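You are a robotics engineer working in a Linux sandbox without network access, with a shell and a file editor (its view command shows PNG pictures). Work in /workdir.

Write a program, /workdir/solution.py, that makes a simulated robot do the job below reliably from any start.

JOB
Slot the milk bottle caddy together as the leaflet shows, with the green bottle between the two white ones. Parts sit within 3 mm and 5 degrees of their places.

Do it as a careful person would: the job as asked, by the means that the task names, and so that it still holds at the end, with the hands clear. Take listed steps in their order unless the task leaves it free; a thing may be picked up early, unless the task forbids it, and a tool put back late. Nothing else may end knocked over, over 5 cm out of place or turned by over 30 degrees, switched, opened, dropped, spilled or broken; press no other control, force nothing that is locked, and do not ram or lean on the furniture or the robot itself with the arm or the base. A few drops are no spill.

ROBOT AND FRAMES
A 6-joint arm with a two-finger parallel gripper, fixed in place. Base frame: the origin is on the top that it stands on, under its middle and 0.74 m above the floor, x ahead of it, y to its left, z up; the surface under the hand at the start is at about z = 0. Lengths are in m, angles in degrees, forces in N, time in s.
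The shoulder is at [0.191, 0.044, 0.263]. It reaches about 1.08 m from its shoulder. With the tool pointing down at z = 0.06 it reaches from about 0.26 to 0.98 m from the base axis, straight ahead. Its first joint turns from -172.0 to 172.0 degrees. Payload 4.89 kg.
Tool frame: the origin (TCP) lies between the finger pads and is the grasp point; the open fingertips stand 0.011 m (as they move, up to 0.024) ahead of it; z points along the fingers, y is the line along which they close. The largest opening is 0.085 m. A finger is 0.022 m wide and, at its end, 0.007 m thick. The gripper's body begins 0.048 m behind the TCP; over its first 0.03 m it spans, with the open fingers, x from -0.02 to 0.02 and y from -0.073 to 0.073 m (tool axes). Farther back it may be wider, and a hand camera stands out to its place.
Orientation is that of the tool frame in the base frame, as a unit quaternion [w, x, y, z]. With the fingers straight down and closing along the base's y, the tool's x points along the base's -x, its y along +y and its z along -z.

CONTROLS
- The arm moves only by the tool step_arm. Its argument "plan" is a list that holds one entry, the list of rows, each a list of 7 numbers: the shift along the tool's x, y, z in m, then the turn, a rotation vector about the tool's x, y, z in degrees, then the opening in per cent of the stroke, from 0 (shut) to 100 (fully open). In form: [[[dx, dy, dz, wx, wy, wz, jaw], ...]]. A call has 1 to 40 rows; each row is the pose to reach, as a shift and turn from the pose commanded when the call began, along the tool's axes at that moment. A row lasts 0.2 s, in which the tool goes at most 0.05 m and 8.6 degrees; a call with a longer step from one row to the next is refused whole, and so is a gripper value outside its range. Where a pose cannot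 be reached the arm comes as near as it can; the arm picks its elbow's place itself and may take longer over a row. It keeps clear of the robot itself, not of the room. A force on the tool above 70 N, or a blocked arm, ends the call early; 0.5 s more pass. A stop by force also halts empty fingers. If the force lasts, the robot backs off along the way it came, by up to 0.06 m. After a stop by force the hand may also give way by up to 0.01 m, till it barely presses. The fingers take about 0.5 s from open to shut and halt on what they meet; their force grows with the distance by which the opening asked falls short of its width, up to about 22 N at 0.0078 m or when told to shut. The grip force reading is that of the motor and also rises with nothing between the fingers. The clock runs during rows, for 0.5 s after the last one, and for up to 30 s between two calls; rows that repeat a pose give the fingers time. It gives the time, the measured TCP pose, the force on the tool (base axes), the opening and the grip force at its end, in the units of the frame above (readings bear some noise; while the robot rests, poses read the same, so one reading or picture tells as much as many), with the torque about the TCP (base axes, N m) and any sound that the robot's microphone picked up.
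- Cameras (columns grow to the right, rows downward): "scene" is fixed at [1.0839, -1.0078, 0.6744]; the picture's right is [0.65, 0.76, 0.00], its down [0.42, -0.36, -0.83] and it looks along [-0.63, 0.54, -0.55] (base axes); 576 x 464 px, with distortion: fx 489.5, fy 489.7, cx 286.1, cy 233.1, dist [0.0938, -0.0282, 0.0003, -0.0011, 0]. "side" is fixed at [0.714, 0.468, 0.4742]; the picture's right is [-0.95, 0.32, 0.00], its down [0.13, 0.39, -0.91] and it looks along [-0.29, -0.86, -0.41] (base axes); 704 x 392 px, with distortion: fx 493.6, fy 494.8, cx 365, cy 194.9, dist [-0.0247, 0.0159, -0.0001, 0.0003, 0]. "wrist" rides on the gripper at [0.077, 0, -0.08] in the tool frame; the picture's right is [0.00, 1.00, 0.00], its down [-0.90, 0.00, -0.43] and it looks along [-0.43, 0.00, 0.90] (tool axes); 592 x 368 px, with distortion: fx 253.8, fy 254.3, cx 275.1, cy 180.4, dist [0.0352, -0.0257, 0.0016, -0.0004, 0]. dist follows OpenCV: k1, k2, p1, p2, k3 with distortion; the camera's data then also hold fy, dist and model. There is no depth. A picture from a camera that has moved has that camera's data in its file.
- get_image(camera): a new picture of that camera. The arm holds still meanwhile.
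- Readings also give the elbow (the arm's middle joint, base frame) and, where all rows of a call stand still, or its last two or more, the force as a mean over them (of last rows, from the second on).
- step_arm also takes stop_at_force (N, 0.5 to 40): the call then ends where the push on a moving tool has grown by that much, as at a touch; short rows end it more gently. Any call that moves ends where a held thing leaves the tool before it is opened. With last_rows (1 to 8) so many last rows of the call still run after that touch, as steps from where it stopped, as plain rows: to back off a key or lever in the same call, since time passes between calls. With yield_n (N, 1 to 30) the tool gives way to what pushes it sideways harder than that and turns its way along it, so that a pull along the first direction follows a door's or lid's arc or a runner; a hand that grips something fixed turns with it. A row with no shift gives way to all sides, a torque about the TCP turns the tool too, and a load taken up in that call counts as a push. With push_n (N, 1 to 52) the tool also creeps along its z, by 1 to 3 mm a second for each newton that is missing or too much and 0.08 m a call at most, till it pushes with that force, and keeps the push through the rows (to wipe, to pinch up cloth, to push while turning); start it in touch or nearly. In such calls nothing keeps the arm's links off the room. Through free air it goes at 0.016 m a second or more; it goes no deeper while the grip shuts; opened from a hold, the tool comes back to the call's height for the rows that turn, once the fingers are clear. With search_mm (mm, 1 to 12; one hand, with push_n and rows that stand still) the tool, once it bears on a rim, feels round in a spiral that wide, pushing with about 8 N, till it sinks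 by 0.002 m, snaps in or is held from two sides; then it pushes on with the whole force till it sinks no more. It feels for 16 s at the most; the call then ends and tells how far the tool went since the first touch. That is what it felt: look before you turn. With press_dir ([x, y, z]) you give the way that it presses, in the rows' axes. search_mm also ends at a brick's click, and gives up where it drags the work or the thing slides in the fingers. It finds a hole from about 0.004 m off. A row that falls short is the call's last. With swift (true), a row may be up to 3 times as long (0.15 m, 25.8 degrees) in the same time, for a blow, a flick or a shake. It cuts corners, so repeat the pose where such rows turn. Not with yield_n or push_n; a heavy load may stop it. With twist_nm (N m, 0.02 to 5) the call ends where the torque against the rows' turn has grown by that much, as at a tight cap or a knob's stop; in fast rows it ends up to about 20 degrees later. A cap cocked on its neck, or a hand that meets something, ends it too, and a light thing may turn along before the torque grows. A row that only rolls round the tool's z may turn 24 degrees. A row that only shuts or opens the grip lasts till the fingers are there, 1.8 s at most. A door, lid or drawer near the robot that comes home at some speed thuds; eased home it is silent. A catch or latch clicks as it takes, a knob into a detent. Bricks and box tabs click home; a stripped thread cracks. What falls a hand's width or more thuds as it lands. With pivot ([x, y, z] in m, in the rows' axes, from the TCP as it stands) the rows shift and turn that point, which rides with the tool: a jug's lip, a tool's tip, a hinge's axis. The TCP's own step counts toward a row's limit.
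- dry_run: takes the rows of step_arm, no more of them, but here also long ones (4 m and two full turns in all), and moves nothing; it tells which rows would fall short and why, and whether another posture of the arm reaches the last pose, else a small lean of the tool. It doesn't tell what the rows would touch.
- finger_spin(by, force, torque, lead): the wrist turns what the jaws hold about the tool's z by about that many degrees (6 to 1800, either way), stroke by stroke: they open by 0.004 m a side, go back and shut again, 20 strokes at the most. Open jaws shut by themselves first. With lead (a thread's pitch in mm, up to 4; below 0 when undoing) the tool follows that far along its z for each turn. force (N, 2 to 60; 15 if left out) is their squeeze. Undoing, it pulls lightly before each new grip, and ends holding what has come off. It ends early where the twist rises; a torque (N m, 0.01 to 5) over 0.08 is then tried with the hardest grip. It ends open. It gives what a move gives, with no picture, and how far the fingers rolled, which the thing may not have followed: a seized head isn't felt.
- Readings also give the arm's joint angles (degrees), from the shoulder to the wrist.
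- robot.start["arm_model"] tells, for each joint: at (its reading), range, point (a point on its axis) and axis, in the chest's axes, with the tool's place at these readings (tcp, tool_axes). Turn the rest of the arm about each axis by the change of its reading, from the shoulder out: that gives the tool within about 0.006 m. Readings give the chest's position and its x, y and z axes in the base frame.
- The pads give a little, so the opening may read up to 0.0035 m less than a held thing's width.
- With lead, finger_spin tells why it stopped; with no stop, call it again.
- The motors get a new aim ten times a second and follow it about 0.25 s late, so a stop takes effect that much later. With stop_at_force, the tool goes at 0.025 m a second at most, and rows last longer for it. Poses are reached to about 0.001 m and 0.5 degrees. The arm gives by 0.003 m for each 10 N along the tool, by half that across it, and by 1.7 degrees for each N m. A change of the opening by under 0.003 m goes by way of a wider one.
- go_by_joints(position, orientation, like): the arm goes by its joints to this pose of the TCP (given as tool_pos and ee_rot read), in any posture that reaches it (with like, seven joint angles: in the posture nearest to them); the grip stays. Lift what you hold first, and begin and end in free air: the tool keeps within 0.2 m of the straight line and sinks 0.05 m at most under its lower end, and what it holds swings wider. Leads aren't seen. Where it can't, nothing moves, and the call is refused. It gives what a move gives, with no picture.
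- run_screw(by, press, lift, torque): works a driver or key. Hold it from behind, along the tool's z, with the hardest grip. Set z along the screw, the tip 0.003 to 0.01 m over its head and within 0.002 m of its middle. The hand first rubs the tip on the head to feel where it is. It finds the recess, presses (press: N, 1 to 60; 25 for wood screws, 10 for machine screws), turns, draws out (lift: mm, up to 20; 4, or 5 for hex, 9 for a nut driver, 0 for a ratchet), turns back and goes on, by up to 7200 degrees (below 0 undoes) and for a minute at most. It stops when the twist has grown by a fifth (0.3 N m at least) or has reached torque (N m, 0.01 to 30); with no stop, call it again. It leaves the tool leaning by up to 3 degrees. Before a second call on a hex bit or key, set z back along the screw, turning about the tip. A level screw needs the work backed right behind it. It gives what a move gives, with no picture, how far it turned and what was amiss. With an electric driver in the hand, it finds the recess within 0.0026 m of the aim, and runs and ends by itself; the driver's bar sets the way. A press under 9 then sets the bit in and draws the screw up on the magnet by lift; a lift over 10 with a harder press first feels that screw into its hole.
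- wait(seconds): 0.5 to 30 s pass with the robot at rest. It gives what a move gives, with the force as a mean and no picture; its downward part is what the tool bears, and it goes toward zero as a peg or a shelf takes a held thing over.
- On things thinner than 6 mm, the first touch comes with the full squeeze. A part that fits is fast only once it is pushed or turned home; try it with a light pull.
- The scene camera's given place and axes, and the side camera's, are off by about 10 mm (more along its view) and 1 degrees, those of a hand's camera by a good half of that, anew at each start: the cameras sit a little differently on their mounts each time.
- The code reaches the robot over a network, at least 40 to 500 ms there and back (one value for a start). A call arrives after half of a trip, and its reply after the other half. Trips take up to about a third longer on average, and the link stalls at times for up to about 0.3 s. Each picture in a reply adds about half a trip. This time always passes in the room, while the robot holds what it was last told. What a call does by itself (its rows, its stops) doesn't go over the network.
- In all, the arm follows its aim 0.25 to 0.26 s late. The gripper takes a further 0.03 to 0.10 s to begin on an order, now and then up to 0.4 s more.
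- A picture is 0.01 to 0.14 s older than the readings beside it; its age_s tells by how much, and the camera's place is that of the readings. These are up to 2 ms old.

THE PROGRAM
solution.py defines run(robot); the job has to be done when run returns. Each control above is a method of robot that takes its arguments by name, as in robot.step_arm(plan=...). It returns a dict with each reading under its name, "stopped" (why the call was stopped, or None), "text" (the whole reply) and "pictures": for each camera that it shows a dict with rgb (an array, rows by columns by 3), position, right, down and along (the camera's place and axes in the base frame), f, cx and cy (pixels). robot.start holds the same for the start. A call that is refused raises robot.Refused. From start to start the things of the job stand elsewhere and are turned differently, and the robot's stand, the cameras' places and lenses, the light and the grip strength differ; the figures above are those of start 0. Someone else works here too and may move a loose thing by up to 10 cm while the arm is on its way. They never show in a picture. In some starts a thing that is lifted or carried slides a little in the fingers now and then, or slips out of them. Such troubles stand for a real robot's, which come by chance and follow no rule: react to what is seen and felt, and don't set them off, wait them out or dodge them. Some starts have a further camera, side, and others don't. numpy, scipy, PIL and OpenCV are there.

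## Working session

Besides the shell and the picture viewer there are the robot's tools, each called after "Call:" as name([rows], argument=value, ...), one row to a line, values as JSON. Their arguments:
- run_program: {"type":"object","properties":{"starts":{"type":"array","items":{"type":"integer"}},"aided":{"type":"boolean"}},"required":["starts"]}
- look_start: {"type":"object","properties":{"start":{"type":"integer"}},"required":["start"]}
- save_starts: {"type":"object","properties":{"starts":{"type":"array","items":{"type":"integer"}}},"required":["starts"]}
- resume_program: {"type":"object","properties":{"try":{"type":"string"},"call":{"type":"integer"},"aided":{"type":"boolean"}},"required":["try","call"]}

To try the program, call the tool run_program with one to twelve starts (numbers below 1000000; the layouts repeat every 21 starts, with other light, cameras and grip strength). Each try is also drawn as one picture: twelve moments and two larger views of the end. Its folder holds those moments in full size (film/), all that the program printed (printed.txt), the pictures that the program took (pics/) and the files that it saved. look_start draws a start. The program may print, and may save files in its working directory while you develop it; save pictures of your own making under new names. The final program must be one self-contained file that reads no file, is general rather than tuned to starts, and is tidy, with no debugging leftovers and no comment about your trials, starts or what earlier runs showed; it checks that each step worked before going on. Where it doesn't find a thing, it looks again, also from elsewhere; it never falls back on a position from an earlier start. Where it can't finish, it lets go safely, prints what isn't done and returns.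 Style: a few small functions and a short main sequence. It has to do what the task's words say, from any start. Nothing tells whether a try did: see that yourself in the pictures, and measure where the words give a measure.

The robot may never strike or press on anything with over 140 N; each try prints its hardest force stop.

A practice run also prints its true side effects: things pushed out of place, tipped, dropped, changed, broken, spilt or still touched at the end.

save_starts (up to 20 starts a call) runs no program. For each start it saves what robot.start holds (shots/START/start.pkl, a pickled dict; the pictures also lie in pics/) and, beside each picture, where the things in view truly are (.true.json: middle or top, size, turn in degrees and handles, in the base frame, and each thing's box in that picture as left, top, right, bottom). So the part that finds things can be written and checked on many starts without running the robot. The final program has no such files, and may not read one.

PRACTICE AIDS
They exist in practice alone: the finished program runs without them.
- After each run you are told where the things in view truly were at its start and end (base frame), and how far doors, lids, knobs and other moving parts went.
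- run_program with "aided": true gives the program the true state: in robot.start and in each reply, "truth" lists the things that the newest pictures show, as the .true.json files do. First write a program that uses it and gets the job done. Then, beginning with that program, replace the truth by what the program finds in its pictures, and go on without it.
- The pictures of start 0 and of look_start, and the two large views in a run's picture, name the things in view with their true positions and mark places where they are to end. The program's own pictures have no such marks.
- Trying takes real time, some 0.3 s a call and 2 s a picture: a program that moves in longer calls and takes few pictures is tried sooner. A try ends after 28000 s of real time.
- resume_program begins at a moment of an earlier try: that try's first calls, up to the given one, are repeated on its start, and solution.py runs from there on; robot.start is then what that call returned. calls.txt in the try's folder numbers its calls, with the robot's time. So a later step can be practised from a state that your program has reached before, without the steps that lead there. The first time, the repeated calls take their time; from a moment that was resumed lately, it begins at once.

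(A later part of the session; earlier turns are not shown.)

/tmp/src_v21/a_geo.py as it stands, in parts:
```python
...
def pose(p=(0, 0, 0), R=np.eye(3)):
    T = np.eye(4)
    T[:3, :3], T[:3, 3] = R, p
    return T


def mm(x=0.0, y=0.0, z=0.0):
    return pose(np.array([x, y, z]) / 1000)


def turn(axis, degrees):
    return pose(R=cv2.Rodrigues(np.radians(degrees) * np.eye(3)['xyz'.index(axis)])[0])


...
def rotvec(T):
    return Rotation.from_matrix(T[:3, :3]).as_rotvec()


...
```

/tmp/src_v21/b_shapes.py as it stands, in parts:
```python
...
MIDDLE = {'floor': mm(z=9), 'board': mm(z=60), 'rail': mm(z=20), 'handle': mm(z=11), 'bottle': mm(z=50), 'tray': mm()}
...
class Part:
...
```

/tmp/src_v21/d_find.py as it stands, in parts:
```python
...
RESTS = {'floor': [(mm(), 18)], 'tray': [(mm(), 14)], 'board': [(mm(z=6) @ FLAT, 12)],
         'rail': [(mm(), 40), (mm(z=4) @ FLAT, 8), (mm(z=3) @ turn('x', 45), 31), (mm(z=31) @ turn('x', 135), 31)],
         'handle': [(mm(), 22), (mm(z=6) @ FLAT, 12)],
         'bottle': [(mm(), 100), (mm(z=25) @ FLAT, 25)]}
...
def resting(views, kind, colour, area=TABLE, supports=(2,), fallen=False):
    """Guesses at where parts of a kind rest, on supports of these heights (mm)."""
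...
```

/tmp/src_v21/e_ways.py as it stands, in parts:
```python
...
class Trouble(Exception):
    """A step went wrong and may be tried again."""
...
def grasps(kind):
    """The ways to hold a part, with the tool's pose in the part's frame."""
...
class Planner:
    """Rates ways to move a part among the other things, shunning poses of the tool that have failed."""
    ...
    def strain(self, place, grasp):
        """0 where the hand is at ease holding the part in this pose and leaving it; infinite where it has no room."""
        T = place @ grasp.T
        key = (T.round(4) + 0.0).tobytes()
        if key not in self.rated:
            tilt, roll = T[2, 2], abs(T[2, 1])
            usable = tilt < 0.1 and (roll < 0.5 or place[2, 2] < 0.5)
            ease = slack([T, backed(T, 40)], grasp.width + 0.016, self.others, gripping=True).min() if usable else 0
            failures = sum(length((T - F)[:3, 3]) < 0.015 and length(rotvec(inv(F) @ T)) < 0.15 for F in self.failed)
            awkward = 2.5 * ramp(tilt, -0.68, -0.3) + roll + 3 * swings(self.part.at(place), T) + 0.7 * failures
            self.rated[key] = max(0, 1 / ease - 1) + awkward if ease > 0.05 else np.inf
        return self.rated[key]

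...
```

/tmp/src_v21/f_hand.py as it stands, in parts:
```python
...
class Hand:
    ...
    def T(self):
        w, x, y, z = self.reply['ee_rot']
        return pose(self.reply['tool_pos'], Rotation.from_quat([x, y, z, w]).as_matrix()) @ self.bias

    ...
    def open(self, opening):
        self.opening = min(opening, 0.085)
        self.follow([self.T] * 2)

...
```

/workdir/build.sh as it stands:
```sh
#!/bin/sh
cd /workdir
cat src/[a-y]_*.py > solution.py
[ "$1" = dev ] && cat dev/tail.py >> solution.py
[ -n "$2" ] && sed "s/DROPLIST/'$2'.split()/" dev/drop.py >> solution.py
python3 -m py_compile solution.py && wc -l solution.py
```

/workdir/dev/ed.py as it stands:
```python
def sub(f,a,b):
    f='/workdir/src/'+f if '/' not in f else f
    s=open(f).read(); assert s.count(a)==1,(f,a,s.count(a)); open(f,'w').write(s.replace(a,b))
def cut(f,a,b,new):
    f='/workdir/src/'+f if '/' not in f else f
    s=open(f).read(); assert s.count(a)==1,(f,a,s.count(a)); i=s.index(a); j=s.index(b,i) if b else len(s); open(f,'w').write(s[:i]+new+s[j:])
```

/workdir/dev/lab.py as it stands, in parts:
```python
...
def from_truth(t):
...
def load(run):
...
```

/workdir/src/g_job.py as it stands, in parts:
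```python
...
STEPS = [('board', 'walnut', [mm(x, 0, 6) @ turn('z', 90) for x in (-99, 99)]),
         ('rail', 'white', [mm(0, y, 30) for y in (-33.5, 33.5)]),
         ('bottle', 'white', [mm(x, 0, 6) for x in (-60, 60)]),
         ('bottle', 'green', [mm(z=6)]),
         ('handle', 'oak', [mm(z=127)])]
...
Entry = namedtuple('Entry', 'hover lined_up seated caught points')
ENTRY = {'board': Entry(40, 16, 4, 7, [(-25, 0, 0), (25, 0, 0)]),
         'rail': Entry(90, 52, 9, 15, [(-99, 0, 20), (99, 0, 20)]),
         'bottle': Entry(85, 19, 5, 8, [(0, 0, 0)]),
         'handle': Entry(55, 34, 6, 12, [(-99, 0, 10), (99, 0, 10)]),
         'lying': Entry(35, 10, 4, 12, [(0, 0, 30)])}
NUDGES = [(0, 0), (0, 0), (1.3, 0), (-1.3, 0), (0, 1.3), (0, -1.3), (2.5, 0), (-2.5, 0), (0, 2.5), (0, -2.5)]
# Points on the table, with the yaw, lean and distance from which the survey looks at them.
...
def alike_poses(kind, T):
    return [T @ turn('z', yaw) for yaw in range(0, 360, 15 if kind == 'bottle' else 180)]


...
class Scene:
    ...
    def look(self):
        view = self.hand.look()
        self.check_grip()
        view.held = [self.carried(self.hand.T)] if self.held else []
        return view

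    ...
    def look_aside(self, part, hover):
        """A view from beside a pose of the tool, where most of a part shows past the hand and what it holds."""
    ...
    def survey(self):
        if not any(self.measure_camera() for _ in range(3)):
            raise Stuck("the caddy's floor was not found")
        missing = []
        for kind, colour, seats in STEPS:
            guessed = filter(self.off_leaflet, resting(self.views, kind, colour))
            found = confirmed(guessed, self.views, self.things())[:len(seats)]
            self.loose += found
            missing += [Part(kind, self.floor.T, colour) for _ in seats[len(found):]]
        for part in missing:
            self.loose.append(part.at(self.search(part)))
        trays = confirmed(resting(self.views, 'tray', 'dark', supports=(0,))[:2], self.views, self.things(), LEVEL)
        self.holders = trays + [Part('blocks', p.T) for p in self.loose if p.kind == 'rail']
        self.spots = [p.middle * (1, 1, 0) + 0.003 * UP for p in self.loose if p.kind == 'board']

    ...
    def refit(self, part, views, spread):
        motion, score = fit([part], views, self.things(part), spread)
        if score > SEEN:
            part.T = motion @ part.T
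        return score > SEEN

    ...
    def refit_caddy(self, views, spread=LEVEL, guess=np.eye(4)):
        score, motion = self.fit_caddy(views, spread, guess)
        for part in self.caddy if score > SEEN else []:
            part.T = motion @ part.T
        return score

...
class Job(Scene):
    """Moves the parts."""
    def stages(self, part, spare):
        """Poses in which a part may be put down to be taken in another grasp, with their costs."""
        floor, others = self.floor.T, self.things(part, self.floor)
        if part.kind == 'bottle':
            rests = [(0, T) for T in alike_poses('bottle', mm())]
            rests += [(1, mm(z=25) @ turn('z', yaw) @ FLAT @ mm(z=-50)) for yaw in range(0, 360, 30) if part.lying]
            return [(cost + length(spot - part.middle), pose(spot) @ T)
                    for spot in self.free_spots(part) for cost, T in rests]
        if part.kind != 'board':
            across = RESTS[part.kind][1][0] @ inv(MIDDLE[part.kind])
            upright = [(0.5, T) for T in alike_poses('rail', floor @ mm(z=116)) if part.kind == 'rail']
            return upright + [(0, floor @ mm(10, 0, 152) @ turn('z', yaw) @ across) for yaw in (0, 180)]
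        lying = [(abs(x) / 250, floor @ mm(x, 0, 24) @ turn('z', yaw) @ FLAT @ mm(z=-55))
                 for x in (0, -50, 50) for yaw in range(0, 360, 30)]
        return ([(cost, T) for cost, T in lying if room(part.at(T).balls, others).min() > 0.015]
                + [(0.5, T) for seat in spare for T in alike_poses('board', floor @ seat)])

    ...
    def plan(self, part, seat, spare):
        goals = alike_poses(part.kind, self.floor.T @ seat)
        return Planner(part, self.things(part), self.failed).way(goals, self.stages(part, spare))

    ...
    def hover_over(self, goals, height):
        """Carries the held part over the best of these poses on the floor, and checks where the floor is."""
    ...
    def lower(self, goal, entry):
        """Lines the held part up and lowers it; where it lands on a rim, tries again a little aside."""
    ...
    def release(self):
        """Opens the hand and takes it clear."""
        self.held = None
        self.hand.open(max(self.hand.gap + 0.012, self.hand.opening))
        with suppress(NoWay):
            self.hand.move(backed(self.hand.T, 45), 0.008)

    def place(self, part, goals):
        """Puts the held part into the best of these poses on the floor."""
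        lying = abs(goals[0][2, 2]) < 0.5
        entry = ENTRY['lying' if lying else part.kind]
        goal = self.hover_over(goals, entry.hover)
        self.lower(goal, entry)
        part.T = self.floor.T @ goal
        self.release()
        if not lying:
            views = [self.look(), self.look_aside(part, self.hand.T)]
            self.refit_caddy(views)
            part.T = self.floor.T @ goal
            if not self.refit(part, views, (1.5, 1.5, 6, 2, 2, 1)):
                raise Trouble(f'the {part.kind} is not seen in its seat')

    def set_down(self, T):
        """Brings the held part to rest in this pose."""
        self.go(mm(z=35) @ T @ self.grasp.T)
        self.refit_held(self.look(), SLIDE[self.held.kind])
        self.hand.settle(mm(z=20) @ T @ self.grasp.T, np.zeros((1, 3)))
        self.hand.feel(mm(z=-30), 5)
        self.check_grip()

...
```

```bash
cd /workdir; cat dev/ed.py dev/kin.py dev/plans.py dev/drop.py dev/tail.py; sed -n 1,80p dev/lab.py
```

```text
def sub(f,a,b):
    f='/workdir/src/'+f if '/' not in f else f
    s=open(f).read(); assert s.count(a)==1,(f,a,s.count(a)); open(f,'w').write(s.replace(a,b))
def cut(f,a,b,new):
    f='/workdir/src/'+f if '/' not in f else f
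    s=open(f).read(); assert s.count(a)==1,(f,a,s.count(a)); i=s.index(a); j=s.index(b,i) if b else len(s); open(f,'w').write(s[:i]+new+s[j:])
# kinematic dry run of the whole flow on made-up layouts (no vision, no physics)
exec(open('/workdir/dev/lab.py').read())
import io,contextlib,traceback
LAY=pickle.load(open('/workdir/dev/layouts.pkl','rb')); A=Run('028_start30'); LENS=A.view(min(A.st))
def fit(parts,*a,**k): return np.eye(4),0.6
def agreement(*a): return 0.6
def exposure(*a): return 0
def trace(*a): return None
class Rob:
    start={'wrist_torque':[0,0,0]}
    class Refused(Exception): pass
class Hand(Hand):
    T=None; gap=0.085; width=0; worst=9
    def look(s): return copy(LENS)
    def follow(s,path,**o):
        if not o and len(path)>2:
            m=slack(path,s.gap,J.things(J.held),J.carried(),gripping=True); m=m[(length(np.array([T[:3,3] for T in path])-path[0][:3,3])>.05)&(length(np.array([T[:3,3] for T in path])-path[-1][:3,3])>.05)]
            if len(m): s.worst=min(s.worst,m.min())
        s.T=path[-1]; s.gap=s.opening or s.width
_pick=Job.pick
def pick(s,p,g):
    s.hand.width=g.width; P=Planner(p,s.things(p),[]); LOG.append(P.strain(p.T,g)); _pick(s,p,g)
Job.pick=pick
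Job.search=lambda s,p,h=():p.T
Job.find_caddy=lambda s:None
def note(s): s.leaflets[0].T=pose(unit(s.leaflets[0].T[:3,1]*(1,1,0))*0.038)@s.leaflets[0].T
Job.note_leaflet=note
def make(rng):
    while True:
        base=LAY[rng.choice(list(LAY))]; g=lambda v,k:[t for t in v if k in t['name']][0]
        other=LAY[rng.choice(list(LAY))]; bx=lambda v:(g(v,'board tray')['centre'][0]+g(v,'rail tray')['centre'][0])/2
        P=[from_truth(t) for t in base if 'tray' not in t['name'] and 'leaflet' not in t['name'] and 'floor' not in t['name']]
        trays=[Part('tray',pose((*t['centre'][:2],0))@turn('z',t['yaw']),'dark') for t in base if 'tray' in t['name']]
        t=g(other,'leaflet'); leaf=from_truth(dict(t,centre=np.add(t['centre'],(bx(base)-bx(other)+rng.normal()*.01,rng.normal()*.02,0)),yaw=90+rng.uniform(-13,13),tilt=0)); leaf.T=leaf.T@mm(0,-3,-3)@turn('x',6)
        floor=Part('floor',pose((bx(base)+rng.uniform(-.11,.06),rng.uniform(-.52,-.33),0))@turn('z',rng.uniform(0,360)),'walnut')
        X=apply(floor.T,np.array(list(product(np.linspace(-.12,.12,13),(-.047,0,.047),(.009,)))))
        if min(p.distance(X).min() for p in P+trays)>0.008 and apply(inv(leaf.T),X)[:,1].max()<0.015 and X[:,0].max()<bx(base)+.18: return floor,P,trays,leaf
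for seed in range(int(sys.argv[1]),int(sys.argv[2])):
    rng=np.random.default_rng(seed); floor,P,trays,leaf=make(rng); J=Job(Rob); J.hand.T=pose((.356,-.46,.28))@tool(0,0); LOG=[]; out=io.StringIO(); t0=time.time()
    def survey():
        J.scan(); J.leaflets=[leaf]; J.caddy=[floor]; J.look_around(floor.middle,(60,-20,-100,-190),.26); J.loose=P
        J.holders=trays+[Part('blocks',p.T) for p in P if p.kind=='rail']; J.spots=[p.middle*(1,1,0)+.003*UP for p in P if p.kind=='board']; J.hand.worst=9
    J.survey=survey; Job_=Job; Job=lambda r:J
    try:
        with contextlib.redirect_stdout(out): run(Rob)
    except Exception: out.write(traceback.format_exc()[-400:])
    Job=Job_; txt=out.getvalue().replace('Trying again: ','').replace('\n',' | ')
    print(seed,f"{time.time()-t0:.0f}s floor {floor.T[:2,3]} {np.degrees(rotvec(floor.T)[2])%180:.0f} leaf {leaf.T[:2,3]} picks {len(LOG)} strain {max(LOG+[0]):.1f} worst {J.hand.worst:.2f}",txt[:260],flush=True)
exec(open('/workdir/dev/lab.py').read())
for run in sys.argv[1:]:
    A=Run(run); ids=[i for i in sorted(A.st)][:12]; V=[A.view(i) for i in ids]
    k=min(k for k in A.st if len(A.st[k][1])>8 and A.st[k][2]); ps=A.parts(min(k for k in A.st if len(A.st[k][1])>10)); leaf=[p for p in A.parts(k) if p.kind=='leaflet']
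    trays=confirmed(resting(V,'tray','dark',supports=(0,))[:2],V,ps,LEVEL); out=[]
    J=Job.__new__(Job); J.caddy=[ps[0]]; J.loose=[p for p in ps[1:] if p.kind in SLIDE]; B=[p for p in ps if p.kind=='blocks']; J.leaflets=leaf; J.failed=[]
    J.spots=[p.middle*(1,1,0)+0.003*UP for p in J.loose if p.kind=='board']
    for kind,colour,seats in STEPS:
        while seats:
            part=min((p for p in J.loose if (p.kind,p.colour)==(kind,colour)),key=lambda p:length(p.middle-J.floor.middle))
            J.holders=B+trays
            W=[J.plan(part,s,[S for S in seats if S is not s]) for s in seats]; i=int(np.argmax([w.cost for w in W])); seat=seats[i]; seats=[S for S in seats if S is not seat]
            J.holders=B; w0=J.plan(part,seat,seats)
            out.append(f"{kind[:3]} {W[i].cost:.1f}"+('' if w0.grasp is W[i].grasp and abs(w0.cost-W[i].cost)<.05 else f"(was {w0.cost:.1f}{'' if w0.grasp is W[i].grasp else ' other'})")+('S' if W[i].stage is not None else ''))
            part.T=J.floor.T@seat; J.loose.remove(part); J.caddy.append(part)
    print(run,len(trays),' '.join(out),flush=True)


# practice fixture: lets go of parts in mid-air so that picking them up again can be tried
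DROPS = DROPLIST
_rng = np.random.default_rng(int(time.time()))
_hover = Job.hover_over
def _h(self, goals, height):
    k = self.held.kind
    if k in DROPS and abs(goals[0][2, 2]) > 0.5 and not getattr(self.held, 'dropped', 0):
        DROPS.remove(k); self.held.dropped = 1
        for _ in range(200):
            a, b = self.held.middle, self.floor.middle
            shift = (b - a) * (1, 1, 0) * _rng.uniform(0.1, 0.8) + (*_rng.normal(size=2) * 0.03, _rng.uniform(0.0, 0.04))
            T = pose(self.hand.T[:3, 3] + shift) @ turn('z', _rng.uniform(-30, 30)) @ turn('x', _rng.uniform(-25, 25)) @ pose(R=self.hand.T[:3, :3])
            p = self.carried(T)
            if slack([T], self.hand.gap, self.things(self.held), self.carried())[0] > 0.5 and 0.28 < p.middle[0] < 0.46 and room(p.at(pose(-UP * (room(p.balls, []).min() - 0.01)) @ p.T).balls, [q for q in self.things(self.held) if q.kind not in ('blocks', 'tray')]).min() > 0.004: break
        self.go(T); self.hand.open(self.hand.gap + 0.02); self.hand.open(0)
        say('DROPPED', k); self.check_grip()
    return _hover(self, goals, height)
Job.hover_over = _h
_asm = Job.assemble
def _a(self, kind, colour, seats):
    try:
        return _asm(self, kind, colour, seats)
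    except Stuck as e:
        print('STUCK', e); say('STUCK', e); self.let_go()
        self.loose.remove(min((p for p in self.loose if (p.kind, p.colour) == (kind, colour)), key=lambda p: -getattr(p, 'dropped', 0)))
        return seats[1:]
Job.assemble = _a


# ======================= development only
import pickle, time, traceback
np.set_printoptions(precision=1, suppress=True, linewidth=200)
_run, _T = run, open('trace.txt', 'w')
class Recorder:
    def __init__(s, robot):
        s.r, s.start, s.Refused, s.log, s.truth, s.t = robot, robot.start, robot.Refused, [('start', {}, robot.start)], [], 0
    def __getattr__(s, name):
        def call(**kw):
            r = getattr(s.r, name)(**kw)
            e = dict(r)
            if name == 'get_image':
                s.truth = r.get('truth', [])
                e['pictures'] = {c: dict(p, rgb=cv2.imencode('.png', p['rgb'])[1]) for c, p in r['pictures'].items()}
            s.t = r.get('t', s.t)
            s.log.append((name, kw, e))
            if r.get('stopped') and 'as much as was asked' not in r['stopped']: say('   stop', r['stopped'][:90], r.get('ft_force'))
            snd = [l for l in r.get('text', '').split('\n') if 'sound' in l or 'heard' in l]
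            if snd: say('   SOUND', snd)
            return r
        return call
def say(*a):
    print(f'[{len(REC.log) - 1} {REC.t:.0f}]', *a, file=_T, flush=True)
NAMES = {'floor': 'caddy floor', 'board': 'caddy end board', 'rail': 'caddy side rail', 'handle': 'caddy handle'}
def err(p):
    c = (p.T @ (mm(z=73) if p.kind == 'board' else MIDDLE[p.kind]))[:3, 3]
    ts = [t for t in REC.truth if t['name'] == NAMES.get(p.kind, f'{p.colour} milk bottle')]
    if not ts: return f'{p.kind}@{c * 1000}'
    t = min(ts, key=lambda t: length(c - t['centre']))
    yaw = (np.degrees(np.arctan2(p.T[1, 0], p.T[0, 0])) - t['yaw'] + 90) % 180 - 90
    return f"{p.kind} err {(c - t['centre']) * 1000} yaw {0 if p.kind == 'bottle' else yaw:.1f} tilt {np.degrees(np.arccos(min(1, p.T[2, 2]))):.1f}/{t['tilt']}"
_fit = fit
SCORES = []
def fit(parts, views, others, spread, frame=None, reach=10):
    m, s = _fit(parts, views, others, spread, frame, reach)
    c = parts[0].middle
    SCORES.append(f'{s:.2f} d{(apply(m, c) - c) * 1000} r{np.degrees(length(rotvec(m))):.1f}')
    FITS.append((len(REC.log) - 1, [(p.kind, p.colour, p.T.copy()) for p in parts], [v.call for v in views],
                 [(p.kind, p.colour, p.T.copy()) for p in others], spread, frame, reach, m, s))
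    return m, s
FITS, STATES = [], []
_look = Hand.look
def _l(self):
    v = _look(self); v.call = len(REC.log) - 1
    return v
Hand.look = _l
_slook = Scene.look
def _sl(self):
    v = _slook(self)
    STATES.append((v.call, [(p.kind, p.colour, p.T.copy()) for p in self.things()], self.held and (self.held.kind, self.held.colour, self.held.T.copy()), self.hand.fix.copy(), self.hand.white))
    return v
Scene.look = _sl
def wrap(cls, name, before=None, after=None):
    f = getattr(cls, name)
    def g(self, *a, **k):
        if before: say(name, before(self, *a, **k))
        try:
            r = f(self, *a, **k)
        except Exception as e:
            say(name, 'raised', repr(e)); raise
        if after: say(name, '->', after(self, r, *a, **k))
        return r
    setattr(cls, name, g)
wrap(Scene, 'refit', after=lambda s, r, p, *a: f'{SCORES[-1]} {err(p)}')
wrap(Scene, 'refit_caddy', after=lambda s, r, *a: f'{SCORES[-1]} {err(s.floor)}')
_rh = Scene.refit_held
def _r(s, *a):
    n = len(SCORES); r = _rh(s, *a)
    say('refit_held ->', max(SCORES[n:]), err(s.held), 'n', len(SCORES) - n)
    return r
Scene.refit_held = _r
wrap(Scene, 'find_caddy', after=lambda s, r: err(s.floor))
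wrap(Scene, 'search', before=lambda s, p, *a: f'{p.colour} {p.kind}', after=lambda s, r, p, *a: err(p.at(r)))
wrap(Scene, 'measure_camera', after=lambda s, r: f'{r} fix {s.hand.fix[:3, 3] * 1000} leaflets {len(s.leaflets)}')
wrap(Scene, 'survey', after=lambda s, r: [f'{p.kind}{p.middle * 1000}' for p in s.caddy + s.loose])
wrap(Job, 'plan', after=lambda s, r, p, *a: f"{p.kind} cost {r.cost:.2f} g{[i for i, g in enumerate(grasps(p.kind)) if g is r.grasp]} stage {r.stage is not None}")
wrap(Job, 'pick', before=lambda s, p, g: f'==== {p.colour} {p.kind}')
wrap(Job, 'let_go', before=lambda s: '')
wrap(Job, 'check', before=lambda s: '')
_feel = Hand.feel
def _f(self, shift, force):
    T = shift @ self.T; _feel(self, shift, force)
    say(f"feel left {(self.T - T)[:3, 3] * 1000} r {np.degrees(rotvec(self.T @ inv(T)))} gap {self.gap}")
Hand.feel = _f
_settle = Hand.settle
def _s(self, T, points, *a):
    n = len(REC.log); _settle(self, T, points, *a)
    say('settle', len(REC.log) - n, ((apply(self.T, points) - apply(T, points)) * 1000).ravel())
Hand.settle = _s
def run(robot):
    global REC
    REC = Recorder(robot)
    REC.log[0] = ('start', {}, {k: v for k, v in robot.start.items() if k != 'pictures'})
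    t0 = time.process_time()
    try:
        _run(REC)
    except Exception:
        print(traceback.format_exc()[-900:])
    finally:
        print(f'calls {len(REC.log)} t {REC.t:.0f} cpu {time.process_time() - t0:.0f}')
        pickle.dump(REC.log, open('log.pkl', 'wb')); pickle.dump((STATES, FITS), open('fits.pkl', 'wb'))
wrap(Job, 'drag', before=lambda s, p: f'{p.colour} {p.kind} {p.middle * 1000}', after=lambda s, r, p: f'{p.middle * 1000}')
import sys,pickle,glob,time,os
for f in sorted(glob.glob('/workdir/src/[a-y]_*.py')): exec(compile(open(f).read(),f,'exec'))
np.set_printoptions(precision=2,suppress=True,linewidth=200)
def from_truth(t):
    n=t['name']; c=np.array(t['centre']); Y=turn('z',t['yaw'])
    if n=='caddy floor': return Part('floor',pose(c)@Y@mm(z=-9),'walnut')
    if n=='caddy end board':
        if t['tilt']>45: return Part('board',pose(c)@Y@turn('z',180)@turn('x',90)@mm(z=-73),'walnut')
        return Part('board',pose(c)@Y@mm(z=-73),'walnut')
    if n=='caddy side rail': return Part('rail',pose(c)@Y@mm(z=-20),'white')
    if n=='caddy handle': return Part('handle',pose(c)@Y@mm(z=-11),'oak')
    if 'bottle' in n: return Part('bottle',pose(c)@mm(z=-50),n.split()[0])
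    if n=='caddy leaflet': return Part('leaflet',pose([c[0],c[1],0.001+(t['tilt']>0)*0.01])@Y@mm(y=-96)@turn('x',-36))
def load(run):
    L=pickle.load(open(f'/workdir/runs/{run}/log.pkl','rb')); V=[]; gap=0.085; seen={}
    for i,(n,kw,r) in enumerate(L):
        if not isinstance(r,dict): continue
        gap=r.get('finger_gap',gap)
        if n=='get_image':
            p=dict(r['pictures']['wrist']); p['rgb']=cv2.imdecode(p['rgb'],1)
            v=View(p,gap,np.eye(4)); v.call=i; v.truth=r.get('truth',[]); V.append(v)
        if len(V)<=8:
            for t in r.get('truth',[]): seen.setdefault((t['name'],tuple(np.round(t['centre'],2))),t)
    return V,[p for p in map(from_truth,seen.values()) if p]
def draw(v,parts,others=(),k=2,mask=True):
    im=cv2.resize(np.clip(v.rgb*170,0,255).astype(np.uint8)[...,::-1],None,fx=k,fy=k,interpolation=cv2.INTER_CUBIC)
    if mask:
        c,_=cv2.findContours(cv2.resize((1-v.clear).astype(np.uint8),None,fx=k,fy=k),cv2.RETR_LIST,cv2.CHAIN_APPROX_SIMPLE); cv2.drawContours(im,c,-1,(255,0,0),1)
    for p in parts:
        if p.kind not in EDGES:
            for b in BOXES[p.kind]:
                X=np.array([b[:3]+b[3:6]*np.array(s) for s in [(-1,0,-1),(1,0,-1),(1,0,1),(-1,0,1),(-1,0,-1)]]); X=np.vstack([np.linspace(a,c,60) for a,c in zip(X,X[1:])])
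                for u in v.project(apply(p.T,X)):
                    if np.abs(u).max()<2000: cv2.circle(im,tuple(((u+.5)*k-.5).round().astype(int).tolist()),1,(255,0,255),-1)
            continue
        t=trace(v,p,[q for q in list(parts)+list(others) if q is not p],2)
        if t:
            s=(t.weights*np.exp(-.5*(t.offsets/.8)**2)).max(1)
            for u,a in zip(t.pixels,s): cv2.circle(im,tuple((((u+.5)*k-.5)*16).round().astype(int).tolist()),14,(0,255,0) if a>.3 else (0,0,255),-1,cv2.LINE_AA,4)
    cv2.putText(im,str(getattr(v,'call','')),(5,20),0,.7,(0,255,255),2)
    return im
def sheet(ims,cols,f='/tmp/m1.png'):
    ims=list(ims)
    while len(ims)%cols: ims.append(ims[0]*0)
    cv2.imwrite(f,np.vstack([np.hstack(ims[i:i+cols]) for i in range(0,len(ims),cols)]))
STARTS=[0,1,3,4,5,6,8,9,12,14,15,19]
class Run:
    def __init__(s,run):
        s.L=pickle.load(open(f'/workdir/runs/{run}/log.pkl','rb')); st,s.fits=pickle.load(open(f'/workdir/runs/{run}/fits.pkl','rb')); s.st={x[0]:x for x in st}
        s.fix,s.white=st[-1][3],st[-1][4]
    def gap(s,i):
        while 'finger_gap' not in s.L[i][2]: i-=1
        return s.L[i][2]['finger_gap']
    def view(s,i):
        p=dict(s.L[i][2]['pictures']['wrist']); p['rgb']=cv2.imdecode(p['rgb'],1)
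        v=View(p,s.gap(i),s.fix,s.white); v.call=i; v.truth=s.L[i][2].get('truth',[])
        h=s.st[i][2]; v.held=[Part(h[0],h[2],h[1])] if h else []
        return v
    def parts(s,i): return [Part(k,T,c) for k,c,T in s.st[i][1]]
    def fitted(s,i):
        """parts after the fits made at call i"""
        out=[]
        for f in s.fits:
            if f[0]==i: out+=[Part(k,f[7]@T,c) for k,c,T in f[1]]
        return out
```

Call:
look_start(start=20)

```text
t: 0.0
tool_pos: [0.3911, -0.3632, 0.3073]
ee_rot: [0.0, 0.001, 1.0, 0.0]
ft_force: [0.4, 0.4, 0.4]
wrist_torque: [0.03, -0.01, 0.02]
finger_gap: 0.0853
grasp_force: 0.1
joint angles: [-63.4, 0.8, 0.0, 109.9, 110.8, 90.0, -63.4]
elbow: [0.0683, -0.0031, 0.6881]
chest position: [-0.0001, 0.0002, 0.2632]
chest axes: [[1.0, -0.0004, 0.0], [0.0004, 1.0, 0.0], [0.0, 0.0, 1.0]]
pictures: runs/031_start20/pics/000_scene.png, runs/031_start20/pics/000_wrist.png, runs/031_start20/pics/000_side.png
```

View /workdir/runs/031_start20/pics/000_wrist.png

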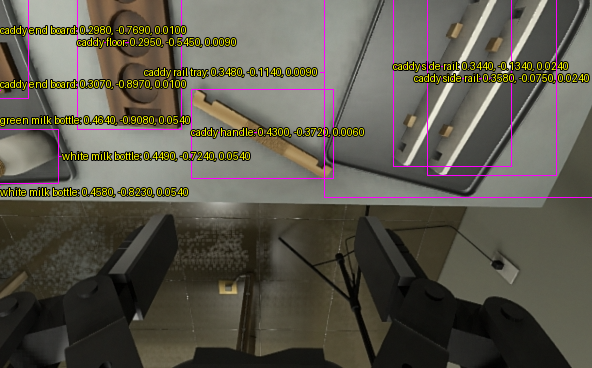

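View /workdir/runs/031_start20/pics/000_side.png

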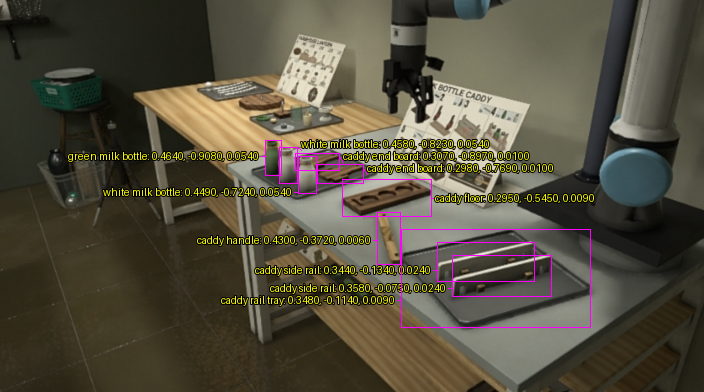

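```bash
cd /workdir; cat > /tmp/e1.py <<'EOF'
exec(open('dev/ed.py').read())
sub('e_ways.py',"(roll < 0.5 or place[2, 2] < 0.5)","(roll < 0.5 or place[2, 2] < 0.9)")
sub('g_job.py',"NUDGES = [","""# How a bar rests, tilted, in the notches on top of the end boards, so that it can be rolled upright in two goes.
TILTED = {'rail': mm(10, -2.1, 146.3) @ turn('x', -32), 'handle': mm(10, -5.3, 150.6) @ turn('x', -52)}
NUDGES = [""")
cut('g_job.py',"        if part.kind != 'board':\n            across","        lying = [(abs(x)","""        if part.kind != 'board':
            flat = mm(10, 0, 152) @ RESTS[part.kind][1][0] @ inv(MIDDLE[part.kind])
            rests = [(0, TILTED[part.kind]), (1, flat)] + [(0.5, mm(z=116))] * (part.kind == 'rail')
            return [(cost, side @ T) for side in alike_poses('floor', floor) for cost, T in rests]
""")
EOF
python3 /tmp/e1.py
cat > dev/flat.py <<'EOF'
# plan costs for flat bars on all known layouts
exec(open('/workdir/dev/lab.py').read())
LAY=pickle.load(open('/workdir/dev/layouts.pkl','rb')); print(list(LAY))
for k,base in LAY.items():
    P=[from_truth(t) for t in base if 'tray' not in t['name']]
    floor=[p for p in P if p.kind=='floor'][0]; leaf=[p for p in P if p.kind=='leaflet']; h=[p for p in P if p.kind=='handle'][0]
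    trays=[Part('tray',pose((*t['centre'][:2],0))@turn('z',t['yaw']),'dark') for t in base if 'tray' in t['name']]
    out=[]
    for kind,n in (('rail',1),('handle',4)):
      for yaw in (0,180):
        J=Job.__new__(Job); J.caddy=[floor]+[Part(kd,floor.T@S,c) for kd,c,seats in STEPS[:n] for S in seats]
        part=Part(kind,pose(h.middle*(1,1,0))@pose(R=h.T[:3,:3])@turn('z',yaw)@RESTS[kind][1][0]@inv(MIDDLE[kind]),'oak')
        J.loose=[part]; J.holders=trays; J.leaflets=leaf; J.failed=[]
        seat=STEPS[1 if kind=='rail' else 4][2][0]; w=J.plan(part,seat,[])
        out.append(f"{kind} {w.cost:.1f} {-1 if w.stage is None else np.degrees(np.arccos(w.stage[2,2])):.0f}")
    print(k,f"{floor.T[:2,3]} {np.degrees(rotvec(floor.T)[2])%180:.0f}",' | '.join(out),flush=True)
EOF
OMP_NUM_THREADS=1 python3 dev/flat.py
```

```text
[0, 3, 4, 8, 1, 5, 6, 9, 10, 11, 12, 13, 14, 15, 16, 17, 18, 19, 7]
0 [ 0.38 -0.41] 26 rail 6.8 90 | rail 6.8 90 | handle 6.7 90 | handle 6.7 90
3 [ 0.32 -0.44] 29 rail inf -1 | rail inf -1 | handle 7.1 90 | handle 7.1 90
4 [ 0.37 -0.45] 39 rail 8.9 90 | rail 8.9 90 | handle 7.1 90 | handle 7.1 90
8 [ 0.27 -0.41] 92 rail inf -1 | rail inf -1 | handle inf -1 | handle inf -1
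1 [ 0.36 -0.35] 143 rail 9.1 90 | rail 9.1 90 | handle 6.6 90 | handle 6.6 90
5 [ 0.4  -0.45] 165 rail 7.2 90 | rail 7.2 90 | handle 6.6 90 | handle 6.6 90
6 [ 0.32 -0.44] 69 rail 9.7 90 | rail 9.7 90 | handle 6.7 90 | handle 6.7 90
9 [ 0.44 -0.42] 152 rail 6.9 90 | rail 6.9 90 | handle 6.6 90 | handle 6.6 90
10 [ 0.33 -0.41] 63 rail 6.8 90 | rail 6.8 90 | handle 6.6 90 | handle 6.6 90
11 [ 0.38 -0.39] 81 rail 9.5 90 | rail 9.5 90 | handle 6.6 90 | handle 6.6 90
12 [ 0.29 -0.42] 70 rail 6.8 90 | rail 6.8 90 | handle 6.6 90 | handle 6.6 90
13 [ 0.32 -0.47] 55 rail 6.8 90 | rail 6.8 90 | handle 6.6 90 | handle 6.6 90
14 [ 0.41 -0.45] 48 rail 8.8 90 | rail 8.8 90 | handle 7.0 90 | handle 7.0 90
15 [ 0.45 -0.35] 17 rail 7.1 90 | rail 7.1 90 | handle inf -1 | handle inf -1
16 [ 0.45 -0.51] 19 rail inf -1 | rail inf -1 | handle inf -1 | handle inf -1
17 [ 0.41 -0.43] 52 rail 10.8 90 | rail 10.8 90 | handle 7.0 90 | handle 7.0 90
18 [ 0.42 -0.34] 160 rail 9.5 90 | rail 9.5 90 | handle 6.6 90 | handle 6.6 90
19 [ 0.34 -0.37] 30 rail 7.1 90 | rail 7.1 90 | handle 6.9 90 | handle 6.9 90
7 [ 0.36 -0.42] 74 rail 8.7 90 | rail 8.7 90 | handle 6.6 90 | handle 6.6 90
```

```bash
cd /workdir; cat > /tmp/e1.py <<'EOF'
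exec(open('dev/ed.py').read())
sub('g_job.py',"{'rail': mm(10, -2.1, 146.3) @ turn('x', -32), 'handle': mm(10, -5.3, 150.6) @ turn('x', -52)}","{'rail': mm(10, 2.1, 146.3) @ turn('x', 32), 'handle': mm(10, 5.3, 150.6) @ turn('x', 52)}")
EOF
python3 /tmp/e1.py
OMP_NUM_THREADS=1 python3 dev/flat.py
```

```text
[0, 3, 4, 8, 1, 5, 6, 9, 10, 11, 12, 13, 14, 15, 16, 17, 18, 19, 7]
0 [ 0.38 -0.41] 26 rail 4.6 32 | rail 4.6 32 | handle 4.0 52 | handle 4.0 52
3 [ 0.32 -0.44] 29 rail inf -1 | rail inf -1 | handle 4.5 52 | handle 4.5 52
4 [ 0.37 -0.45] 39 rail 4.8 32 | rail 4.8 32 | handle 4.1 52 | handle 4.1 52
8 [ 0.27 -0.41] 92 rail inf -1 | rail inf -1 | handle inf -1 | handle inf -1
1 [ 0.36 -0.35] 143 rail 7.0 32 | rail 7.0 32 | handle 4.0 52 | handle 4.0 52
5 [ 0.4  -0.45] 165 rail 5.2 32 | rail 5.2 32 | handle 4.0 52 | handle 4.0 52
6 [ 0.32 -0.44] 69 rail 7.6 32 | rail 7.6 32 | handle 4.4 52 | handle 4.3 52
9 [ 0.44 -0.42] 152 rail 4.9 32 | rail 4.9 32 | handle 4.0 52 | handle 4.0 52
10 [ 0.33 -0.41] 63 rail 4.6 32 | rail 4.6 32 | handle 4.3 52 | handle 4.2 52
11 [ 0.38 -0.39] 81 rail 7.4 32 | rail 7.4 32 | handle 4.0 52 | handle 4.0 52
12 [ 0.29 -0.42] 70 rail 5.3 32 | rail 5.3 32 | handle 5.7 52 | handle 5.7 52
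13 [ 0.32 -0.47] 55 rail 4.6 32 | rail 4.6 32 | handle 4.0 52 | handle 4.0 52
14 [ 0.41 -0.45] 48 rail 4.6 32 | rail 4.6 32 | handle 4.0 52 | handle 4.0 52
15 [ 0.45 -0.35] 17 rail 4.9 32 | rail 4.9 32 | handle inf -1 | handle inf -1
16 [ 0.45 -0.51] 19 rail 4.6 32 | rail 4.6 32 | handle inf -1 | handle inf -1
17 [ 0.41 -0.43] 52 rail 7.4 32 | rail 7.4 32 | handle 4.0 52 | handle 4.0 52
18 [ 0.42 -0.34] 160 rail 7.4 32 | rail 7.4 32 | handle 4.0 52 | handle 4.0 52
19 [ 0.34 -0.37] 30 rail 5.0 32 | rail 5.0 32 | handle 4.3 52 | handle 5.1 52
7 [ 0.36 -0.42] 74 rail 6.7 32 | rail 6.7 32 | handle 4.0 52 | handle 4.0 52
```

```bash
cd /workdir; cat > dev/flat2.py <<'EOF'
exec(open('/workdir/dev/lab.py').read())
LAY=pickle.load(open('/workdir/dev/layouts.pkl','rb'))
for k,base in LAY.items():
    P=[from_truth(t) for t in base if 'tray' not in t['name']]
    floor=[p for p in P if p.kind=='floor'][0]; leaf=[p for p in P if p.kind=='leaflet']; h=[p for p in P if p.kind=='handle'][0]
    trays=[Part('tray',pose((*t['centre'][:2],0))@turn('z',t['yaw']),'dark') for t in base if 'tray' in t['name']]
    out=[]
    for kind,n in (('rail',1),('handle',4)):
        C=[floor]+[Part(kd,floor.T@S,c) for kd,c,seats in STEPS[:n] for S in seats]
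        part=Part(kind,pose(h.middle*(1,1,0))@pose(R=h.T[:3,:3])@RESTS[kind][1][0]@inv(MIDDLE[kind]),'oak')
        PL=Planner(part,C+trays+leaf,[]); G=grasps(kind); fl=[g for g in G if g.width>0.02]; ed=[g for g in G if g.width<0.02]
        m=lambda T,gs:min(PL.strain(T,g) for g in gs)
        s=f"{kind} pick {m(part.T,fl):.1f} "
        for side in alike_poses('floor',floor.T): s+=f"[{m(side@TILTED[kind],fl):.1f} {m(side@TILTED[kind],ed):.1f}] "
        s+=f"seat {min(m(T,ed) for T in alike_poses(kind,floor.T@STEPS[1 if kind=='rail' else 4][2][0])):.1f}"
        out.append(s)
    print(k,f"{floor.T[:2,3]} {np.degrees(rotvec(floor.T)[2])%180:.0f}",' | '.join(out),flush=True)
EOF
OMP_NUM_THREADS=1 python3 dev/flat2.py
```

```text
0 [ 0.38 -0.41] 26 rail pick 0.0 [1.8 0.5] [1.9 0.5] seat 0.0 | handle pick 0.0 [0.6 1.3] [0.6 1.2] seat 0.0
3 [ 0.32 -0.44] 29 rail pick inf [2.0 0.5] [1.8 0.5] seat 0.0 | handle pick 0.0 [0.6 1.2] [0.6 1.6] seat 0.0
4 [ 0.37 -0.45] 39 rail pick 0.0 [1.8 0.5] [1.8 0.5] seat 0.0 | handle pick 0.0 [0.6 1.2] [0.6 1.2] seat 0.0
8 [ 0.27 -0.41] 92 rail pick inf [1.8 0.7] [inf 0.5] seat 0.0 | handle pick inf [0.6 2.6] [2.0 1.2] seat 0.0
1 [ 0.36 -0.35] 143 rail pick 2.2 [1.8 0.5] [1.9 0.5] seat 0.0 | handle pick 0.0 [0.6 1.2] [0.6 1.2] seat 0.0
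5 [ 0.4  -0.45] 165 rail pick 0.0 [1.8 0.5] [1.8 0.5] seat 0.0 | handle pick 0.0 [0.6 1.2] [0.6 1.2] seat 0.0
6 [ 0.32 -0.44] 69 rail pick 2.7 [1.8 0.5] [inf 0.5] seat 0.0 | handle pick 0.0 [0.6 2.8] [0.7 1.2] seat 0.0
9 [ 0.44 -0.42] 152 rail pick 0.0 [1.8 0.5] [1.8 0.5] seat 0.0 | handle pick 0.0 [0.6 1.2] [0.6 1.2] seat 0.0
10 [ 0.33 -0.41] 63 rail pick 0.0 [inf 0.5] [1.8 0.5] seat 0.0 | handle pick 0.0 [0.7 1.2] [0.6 4.4] seat 0.0
11 [ 0.38 -0.39] 81 rail pick 2.5 [2.3 0.5] [1.8 0.5] seat 0.0 | handle pick 0.0 [0.6 1.2] [0.6 1.4] seat 0.0
12 [ 0.29 -0.42] 70 rail pick 0.0 [inf 0.5] [1.8 0.8] seat 0.0 | handle pick 0.0 [2.1 1.2] [0.6 14.9] seat 0.0
13 [ 0.32 -0.47] 55 rail pick 0.0 [1.8 0.5] [3.5 0.5] seat 0.0 | handle pick 0.0 [0.6 1.7] [0.6 1.2] seat 0.0
14 [ 0.41 -0.45] 48 rail pick 0.0 [1.8 0.5] [1.9 0.5] seat 0.0 | handle pick 0.0 [0.6 1.2] [0.6 1.2] seat 0.0
15 [ 0.45 -0.35] 17 rail pick 0.1 [1.8 0.5] [1.8 0.5] seat 0.0 | handle pick inf [0.6 1.2] [0.6 1.2] seat 0.0
16 [ 0.45 -0.51] 19 rail pick 0.0 [2.8 0.5] [1.8 0.5] seat 0.0 | handle pick inf [0.6 1.2] [0.6 1.3] seat 0.0
17 [ 0.41 -0.43] 52 rail pick 2.6 [1.8 0.5] [1.8 0.5] seat 0.0 | handle pick 0.0 [0.6 1.2] [0.6 1.2] seat 0.0
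18 [ 0.42 -0.34] 160 rail pick 2.6 [1.8 0.5] [1.8 0.5] seat 0.0 | handle pick 0.0 [0.6 1.2] [0.6 1.2] seat 0.0
19 [ 0.34 -0.37] 30 rail pick 0.0 [4.0 0.5] [1.8 0.5] seat 0.0 | handle pick 0.0 [0.6 1.2] [0.6 1.6] seat 0.0
7 [ 0.36 -0.42] 74 rail pick 1.8 [3.6 0.5] [1.8 0.5] seat 0.0 | handle pick 0.0 [0.6 1.2] [0.6 1.8] seat 0.0
```

```bash
cd /workdir; cat > /tmp/e1.py <<'EOF'
exec(open('dev/ed.py').read())
sub('g_job.py',"""         'lying': Entry(35, 10, 4, 12, [(0, 0, 30)])}""","""         'lying': Entry(35, 10, 4, 12, [(0, 0, 30)]),
         'tilted': Entry(40, 15, 4, 8, [(-99, 0, 0), (99, 0, 0)])}""")
cut('g_job.py',"        lying = abs(goals[0][2, 2]) < 0.5","    def set_down","""        upright, lying = goals[0][2, 2] > 0.9, goals[0][2, 2] < 0.1
        entry = ENTRY[part.kind if upright else 'lying' if lying else 'tilted']
        goal = self.hover_over(goals, entry.hover)
        self.lower(goal, entry)
        part.T = self.floor.T @ goal
        self.release()
        if not lying:
            views = [self.look(), self.look_aside(part, self.hand.T)]
            self.refit_caddy(views)
            part.T = self.floor.T @ goal
            if not self.refit(part, views, (1.5, 1.5, 6, 2, 2, 1) if upright else (3, 3, 3, 8, 8, 1)):
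                raise Trouble(f'the {part.kind} is not seen where it was put')

""")
sub('g_job.py',"resting(self.views, kind, colour))\n","resting(self.views, kind, colour, fallen=kind == 'handle'))\n")
EOF
python3 /tmp/e1.py; ./build.sh dev
```

```text
1482 solution.py
```

Call:
run_program(starts=[20], aided=true)

```text
start 20: the program ran to its end; ended at 637 s after 361 calls; force stops 0; side effects: none; picture: runs/032_start20/film.png
truly, at the start (base frame, m): caddy floor middle [0.295, -0.545, 0.009], turned -2.0 degrees; caddy end board middle [0.307, -0.897, 0.01], turned 94.0 degrees; caddy side rail middle [0.344, -0.134, 0.024], turned 166.0 degrees; caddy end board middle [0.298, -0.769, 0.01], turned 94.0 degrees; caddy side rail middle [0.358, -0.075, 0.024], turned 166.0 degrees; caddy handle middle [0.43, -0.372, 0.006], turned 60.0 degrees; white milk bottle middle [0.449, -0.724, 0.054], turned -3.0 degrees; green milk bottle middle [0.464, -0.908, 0.054], turned -176.0 degrees; white milk bottle middle [0.458, -0.823, 0.054], turned -176.0 degrees; caddy rail tray middle [0.348, -0.114, 0.009], turned 76.0 degrees
truly, at the end (base frame, m): caddy floor middle [0.295, -0.545, 0.009], turned -2.0 degrees; caddy end board middle [0.196, -0.54, 0.079], turned 88.0 degrees; caddy side rail middle [0.296, -0.511, 0.05], turned 178.0 degrees; caddy end board middle [0.394, -0.549, 0.079], turned -92.0 degrees; caddy side rail middle [0.294, -0.578, 0.05], turned 178.0 degrees; caddy handle middle [0.296, -0.545, 0.138], turned -2.0 degrees; white milk bottle middle [0.356, -0.547, 0.056], turned -5.0 degrees; green milk bottle middle [0.295, -0.544, 0.056], turned 166.0 degrees; white milk bottle middle [0.235, -0.542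, 0.056], turned -24.0 degrees; caddy leaflet middle [0.033, -0.555, 0.133], turned 92.0 degrees; caddy rail tray middle [0.348, -0.114, 0.009], turned 76.0 degrees
The caddy is together.
calls 362 t 636 cpu 104
```

```bash
cd /workdir; head -3 runs/032_start20/trace.txt | cut -c1-700; grep -n "==== oak" runs/032_start20/trace.txt; awk '/handle cost/{f=1} f' runs/032_start20/trace.txt | cut -c1-200
```

```text
[25 41] measure_camera -> True fix [ 2.8  5.4 -5.3] leaflets 1
[25 41] survey -> ['floor[ 295.5 -546.1    9.1]', 'board[ 311.7 -769.1   11. ]', 'board[ 320.1 -896.5   11. ]', 'rail[ 344.1 -134.3   23.5]', 'rail[358.5 -76.2  23.8]', 'bottle[ 449.  -724.3   54.8]', 'bottle[ 458.4 -823.6   54.4]', 'bottle[ 463.9 -908.4   54.6]', 'handle[ 430.4 -372.4    5.7]']
[25 41] plan -> board cost 2.09 g[0] stage True
137:[293 519] pick ==== oak handle
151:[327 576] pick ==== oak handle
[293 519] plan -> handle cost 4.00 g[8] stage True
[293 519] plan -> handle cost 4.00 g[8] stage True
[293 519] pick ==== oak handle
[300 540] refit -> 0.59 d[-0.3  0.1 -0.9] r0.4 handle err [ 0.1 -0.4 -1.3] yaw 0.4 tilt 89.9/90
[306 546] settle 6 [ 0.1 -0.3  0.9]
[307 549] feel left [ 0.2 -0.9 -1.3] r [-0.  0.  0.] gap 0.0378
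[309 551] refit_held -> 0.47 d[0.1 0.  0. ] r0.1 handle err [ 0.5 -0.6 -0.8] yaw 0.4 tilt 89.9/91 n 1
[314 560] refit_held -> 0.44 d[-0.1  0.1  0.3] r0.1 handle err [ 1.3 -1.3 -0.2] yaw 0.5 tilt 51.9/53 n 1
[314 560] refit_caddy -> 0.55 d[ 0.3  0.1 -0. ] r0.0 floor err [ 0.6 -0.3  0.1] yaw -0.4 tilt 0.0/0
[316 562] refit_held -> 0.45 d[-0.  0.  0.] r0.0 handle err [ 0.3 -0.7 -0.8] yaw 0.5 tilt 51.9/53 n 1
[316 562] refit_caddy -> 0.46 d[0.3 1.7 0. ] r0.2 floor err [1.  1.5 0.1] yaw -0.2 tilt 0.0/0
[321 567] settle 5 [ 0.1 -0.5 -0.5  0.1  0.4 -0.9]
[322 571] feel left [ 0.5 -0.9  5.2] r [-0.1 -0.4  0. ] gap 0.0219
[327 576] refit_caddy -> 0.61 d[-0.5 -1.6 -0.1] r0.1 floor err [ 0.5 -0.2  0.1] yaw -0.3 tilt 0.0/0
[327 576] refit -> 0.55 d[ 1.3  1.6 -0.3] r2.2 handle err [0.6 0.8 1.1] yaw -1.0 tilt 53.9/53
[327 576] plan -> handle cost 2.57 g[14] stage False
[327 576] pick ==== oak handle
[333 590] refit -> 0.50 d[-0.3 -1.1 -1.6] r1.0 handle err [ 0.3 -0.3 -0.4] yaw -0.3 tilt 53.6/53
[337 594] settle 4 [-0.1 -1.2  0.4]
[338 597] feel left [ 0.  -0.   0.6] r [ 0.1 -0.   0.5] gap 0.0278
[340 599] refit_held -> 0.37 d[-0.  -0.  -0.1] r0.0 handle err [ 0.4  0.5 -0.5] yaw -0.4 tilt 53.7/55 n 1
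[345 608] refit_held -> 0.36 d[-0.  -0.1  0.4] r0.1 handle err [-0.3 -0.9  0.1] yaw -0.5 tilt 0.3/0 n 1
[345 608] refit_caddy -> 0.50 d[ 0.1 -0.1  0.1] r0.1 floor err [ 0.6 -0.3  0.1] yaw -0.4 tilt 0.0/0
[347 610] refit_held -> 0.32 d[-0.  -0.1 -0.4] r0.0 handle err [-0.2 -1.1 -1. ] yaw -0.5 tilt 0.3/1 n 1
[347 610] refit_caddy -> 0.38 d[-0.1 -0.1  0. ] r0.0 floor err [ 0.5 -0.4  0.1] yaw -0.4 tilt 0.0/0
[350 613] settle 3 [-0.2  0.3 -0.4 -0.2  0.2 -0.9]
[351 618] feel left [ 0.6 -0.5  5.7] r [-0.  0.  0.] gap 0.012
[356 623] refit_caddy -> 0.52 d[-0.1  0.2  0. ] r0.1 floor err [ 0.4 -0.2  0.2] yaw -0.5 tilt 0.0/0
[356 623] refit -> 0.51 d[-0.1 -0.2 -1.9] r0.5 handle err [-0.7 -0.3 -1.7] yaw -0.5 tilt 0.5/0
[356 623] check 
[361 636] refit_caddy -> 0.53 d[-0.  -0.2 -0.1] r0.0 floor err [ 0.4 -0.3  0. ] yaw -0.4 tilt 0.0/0
```

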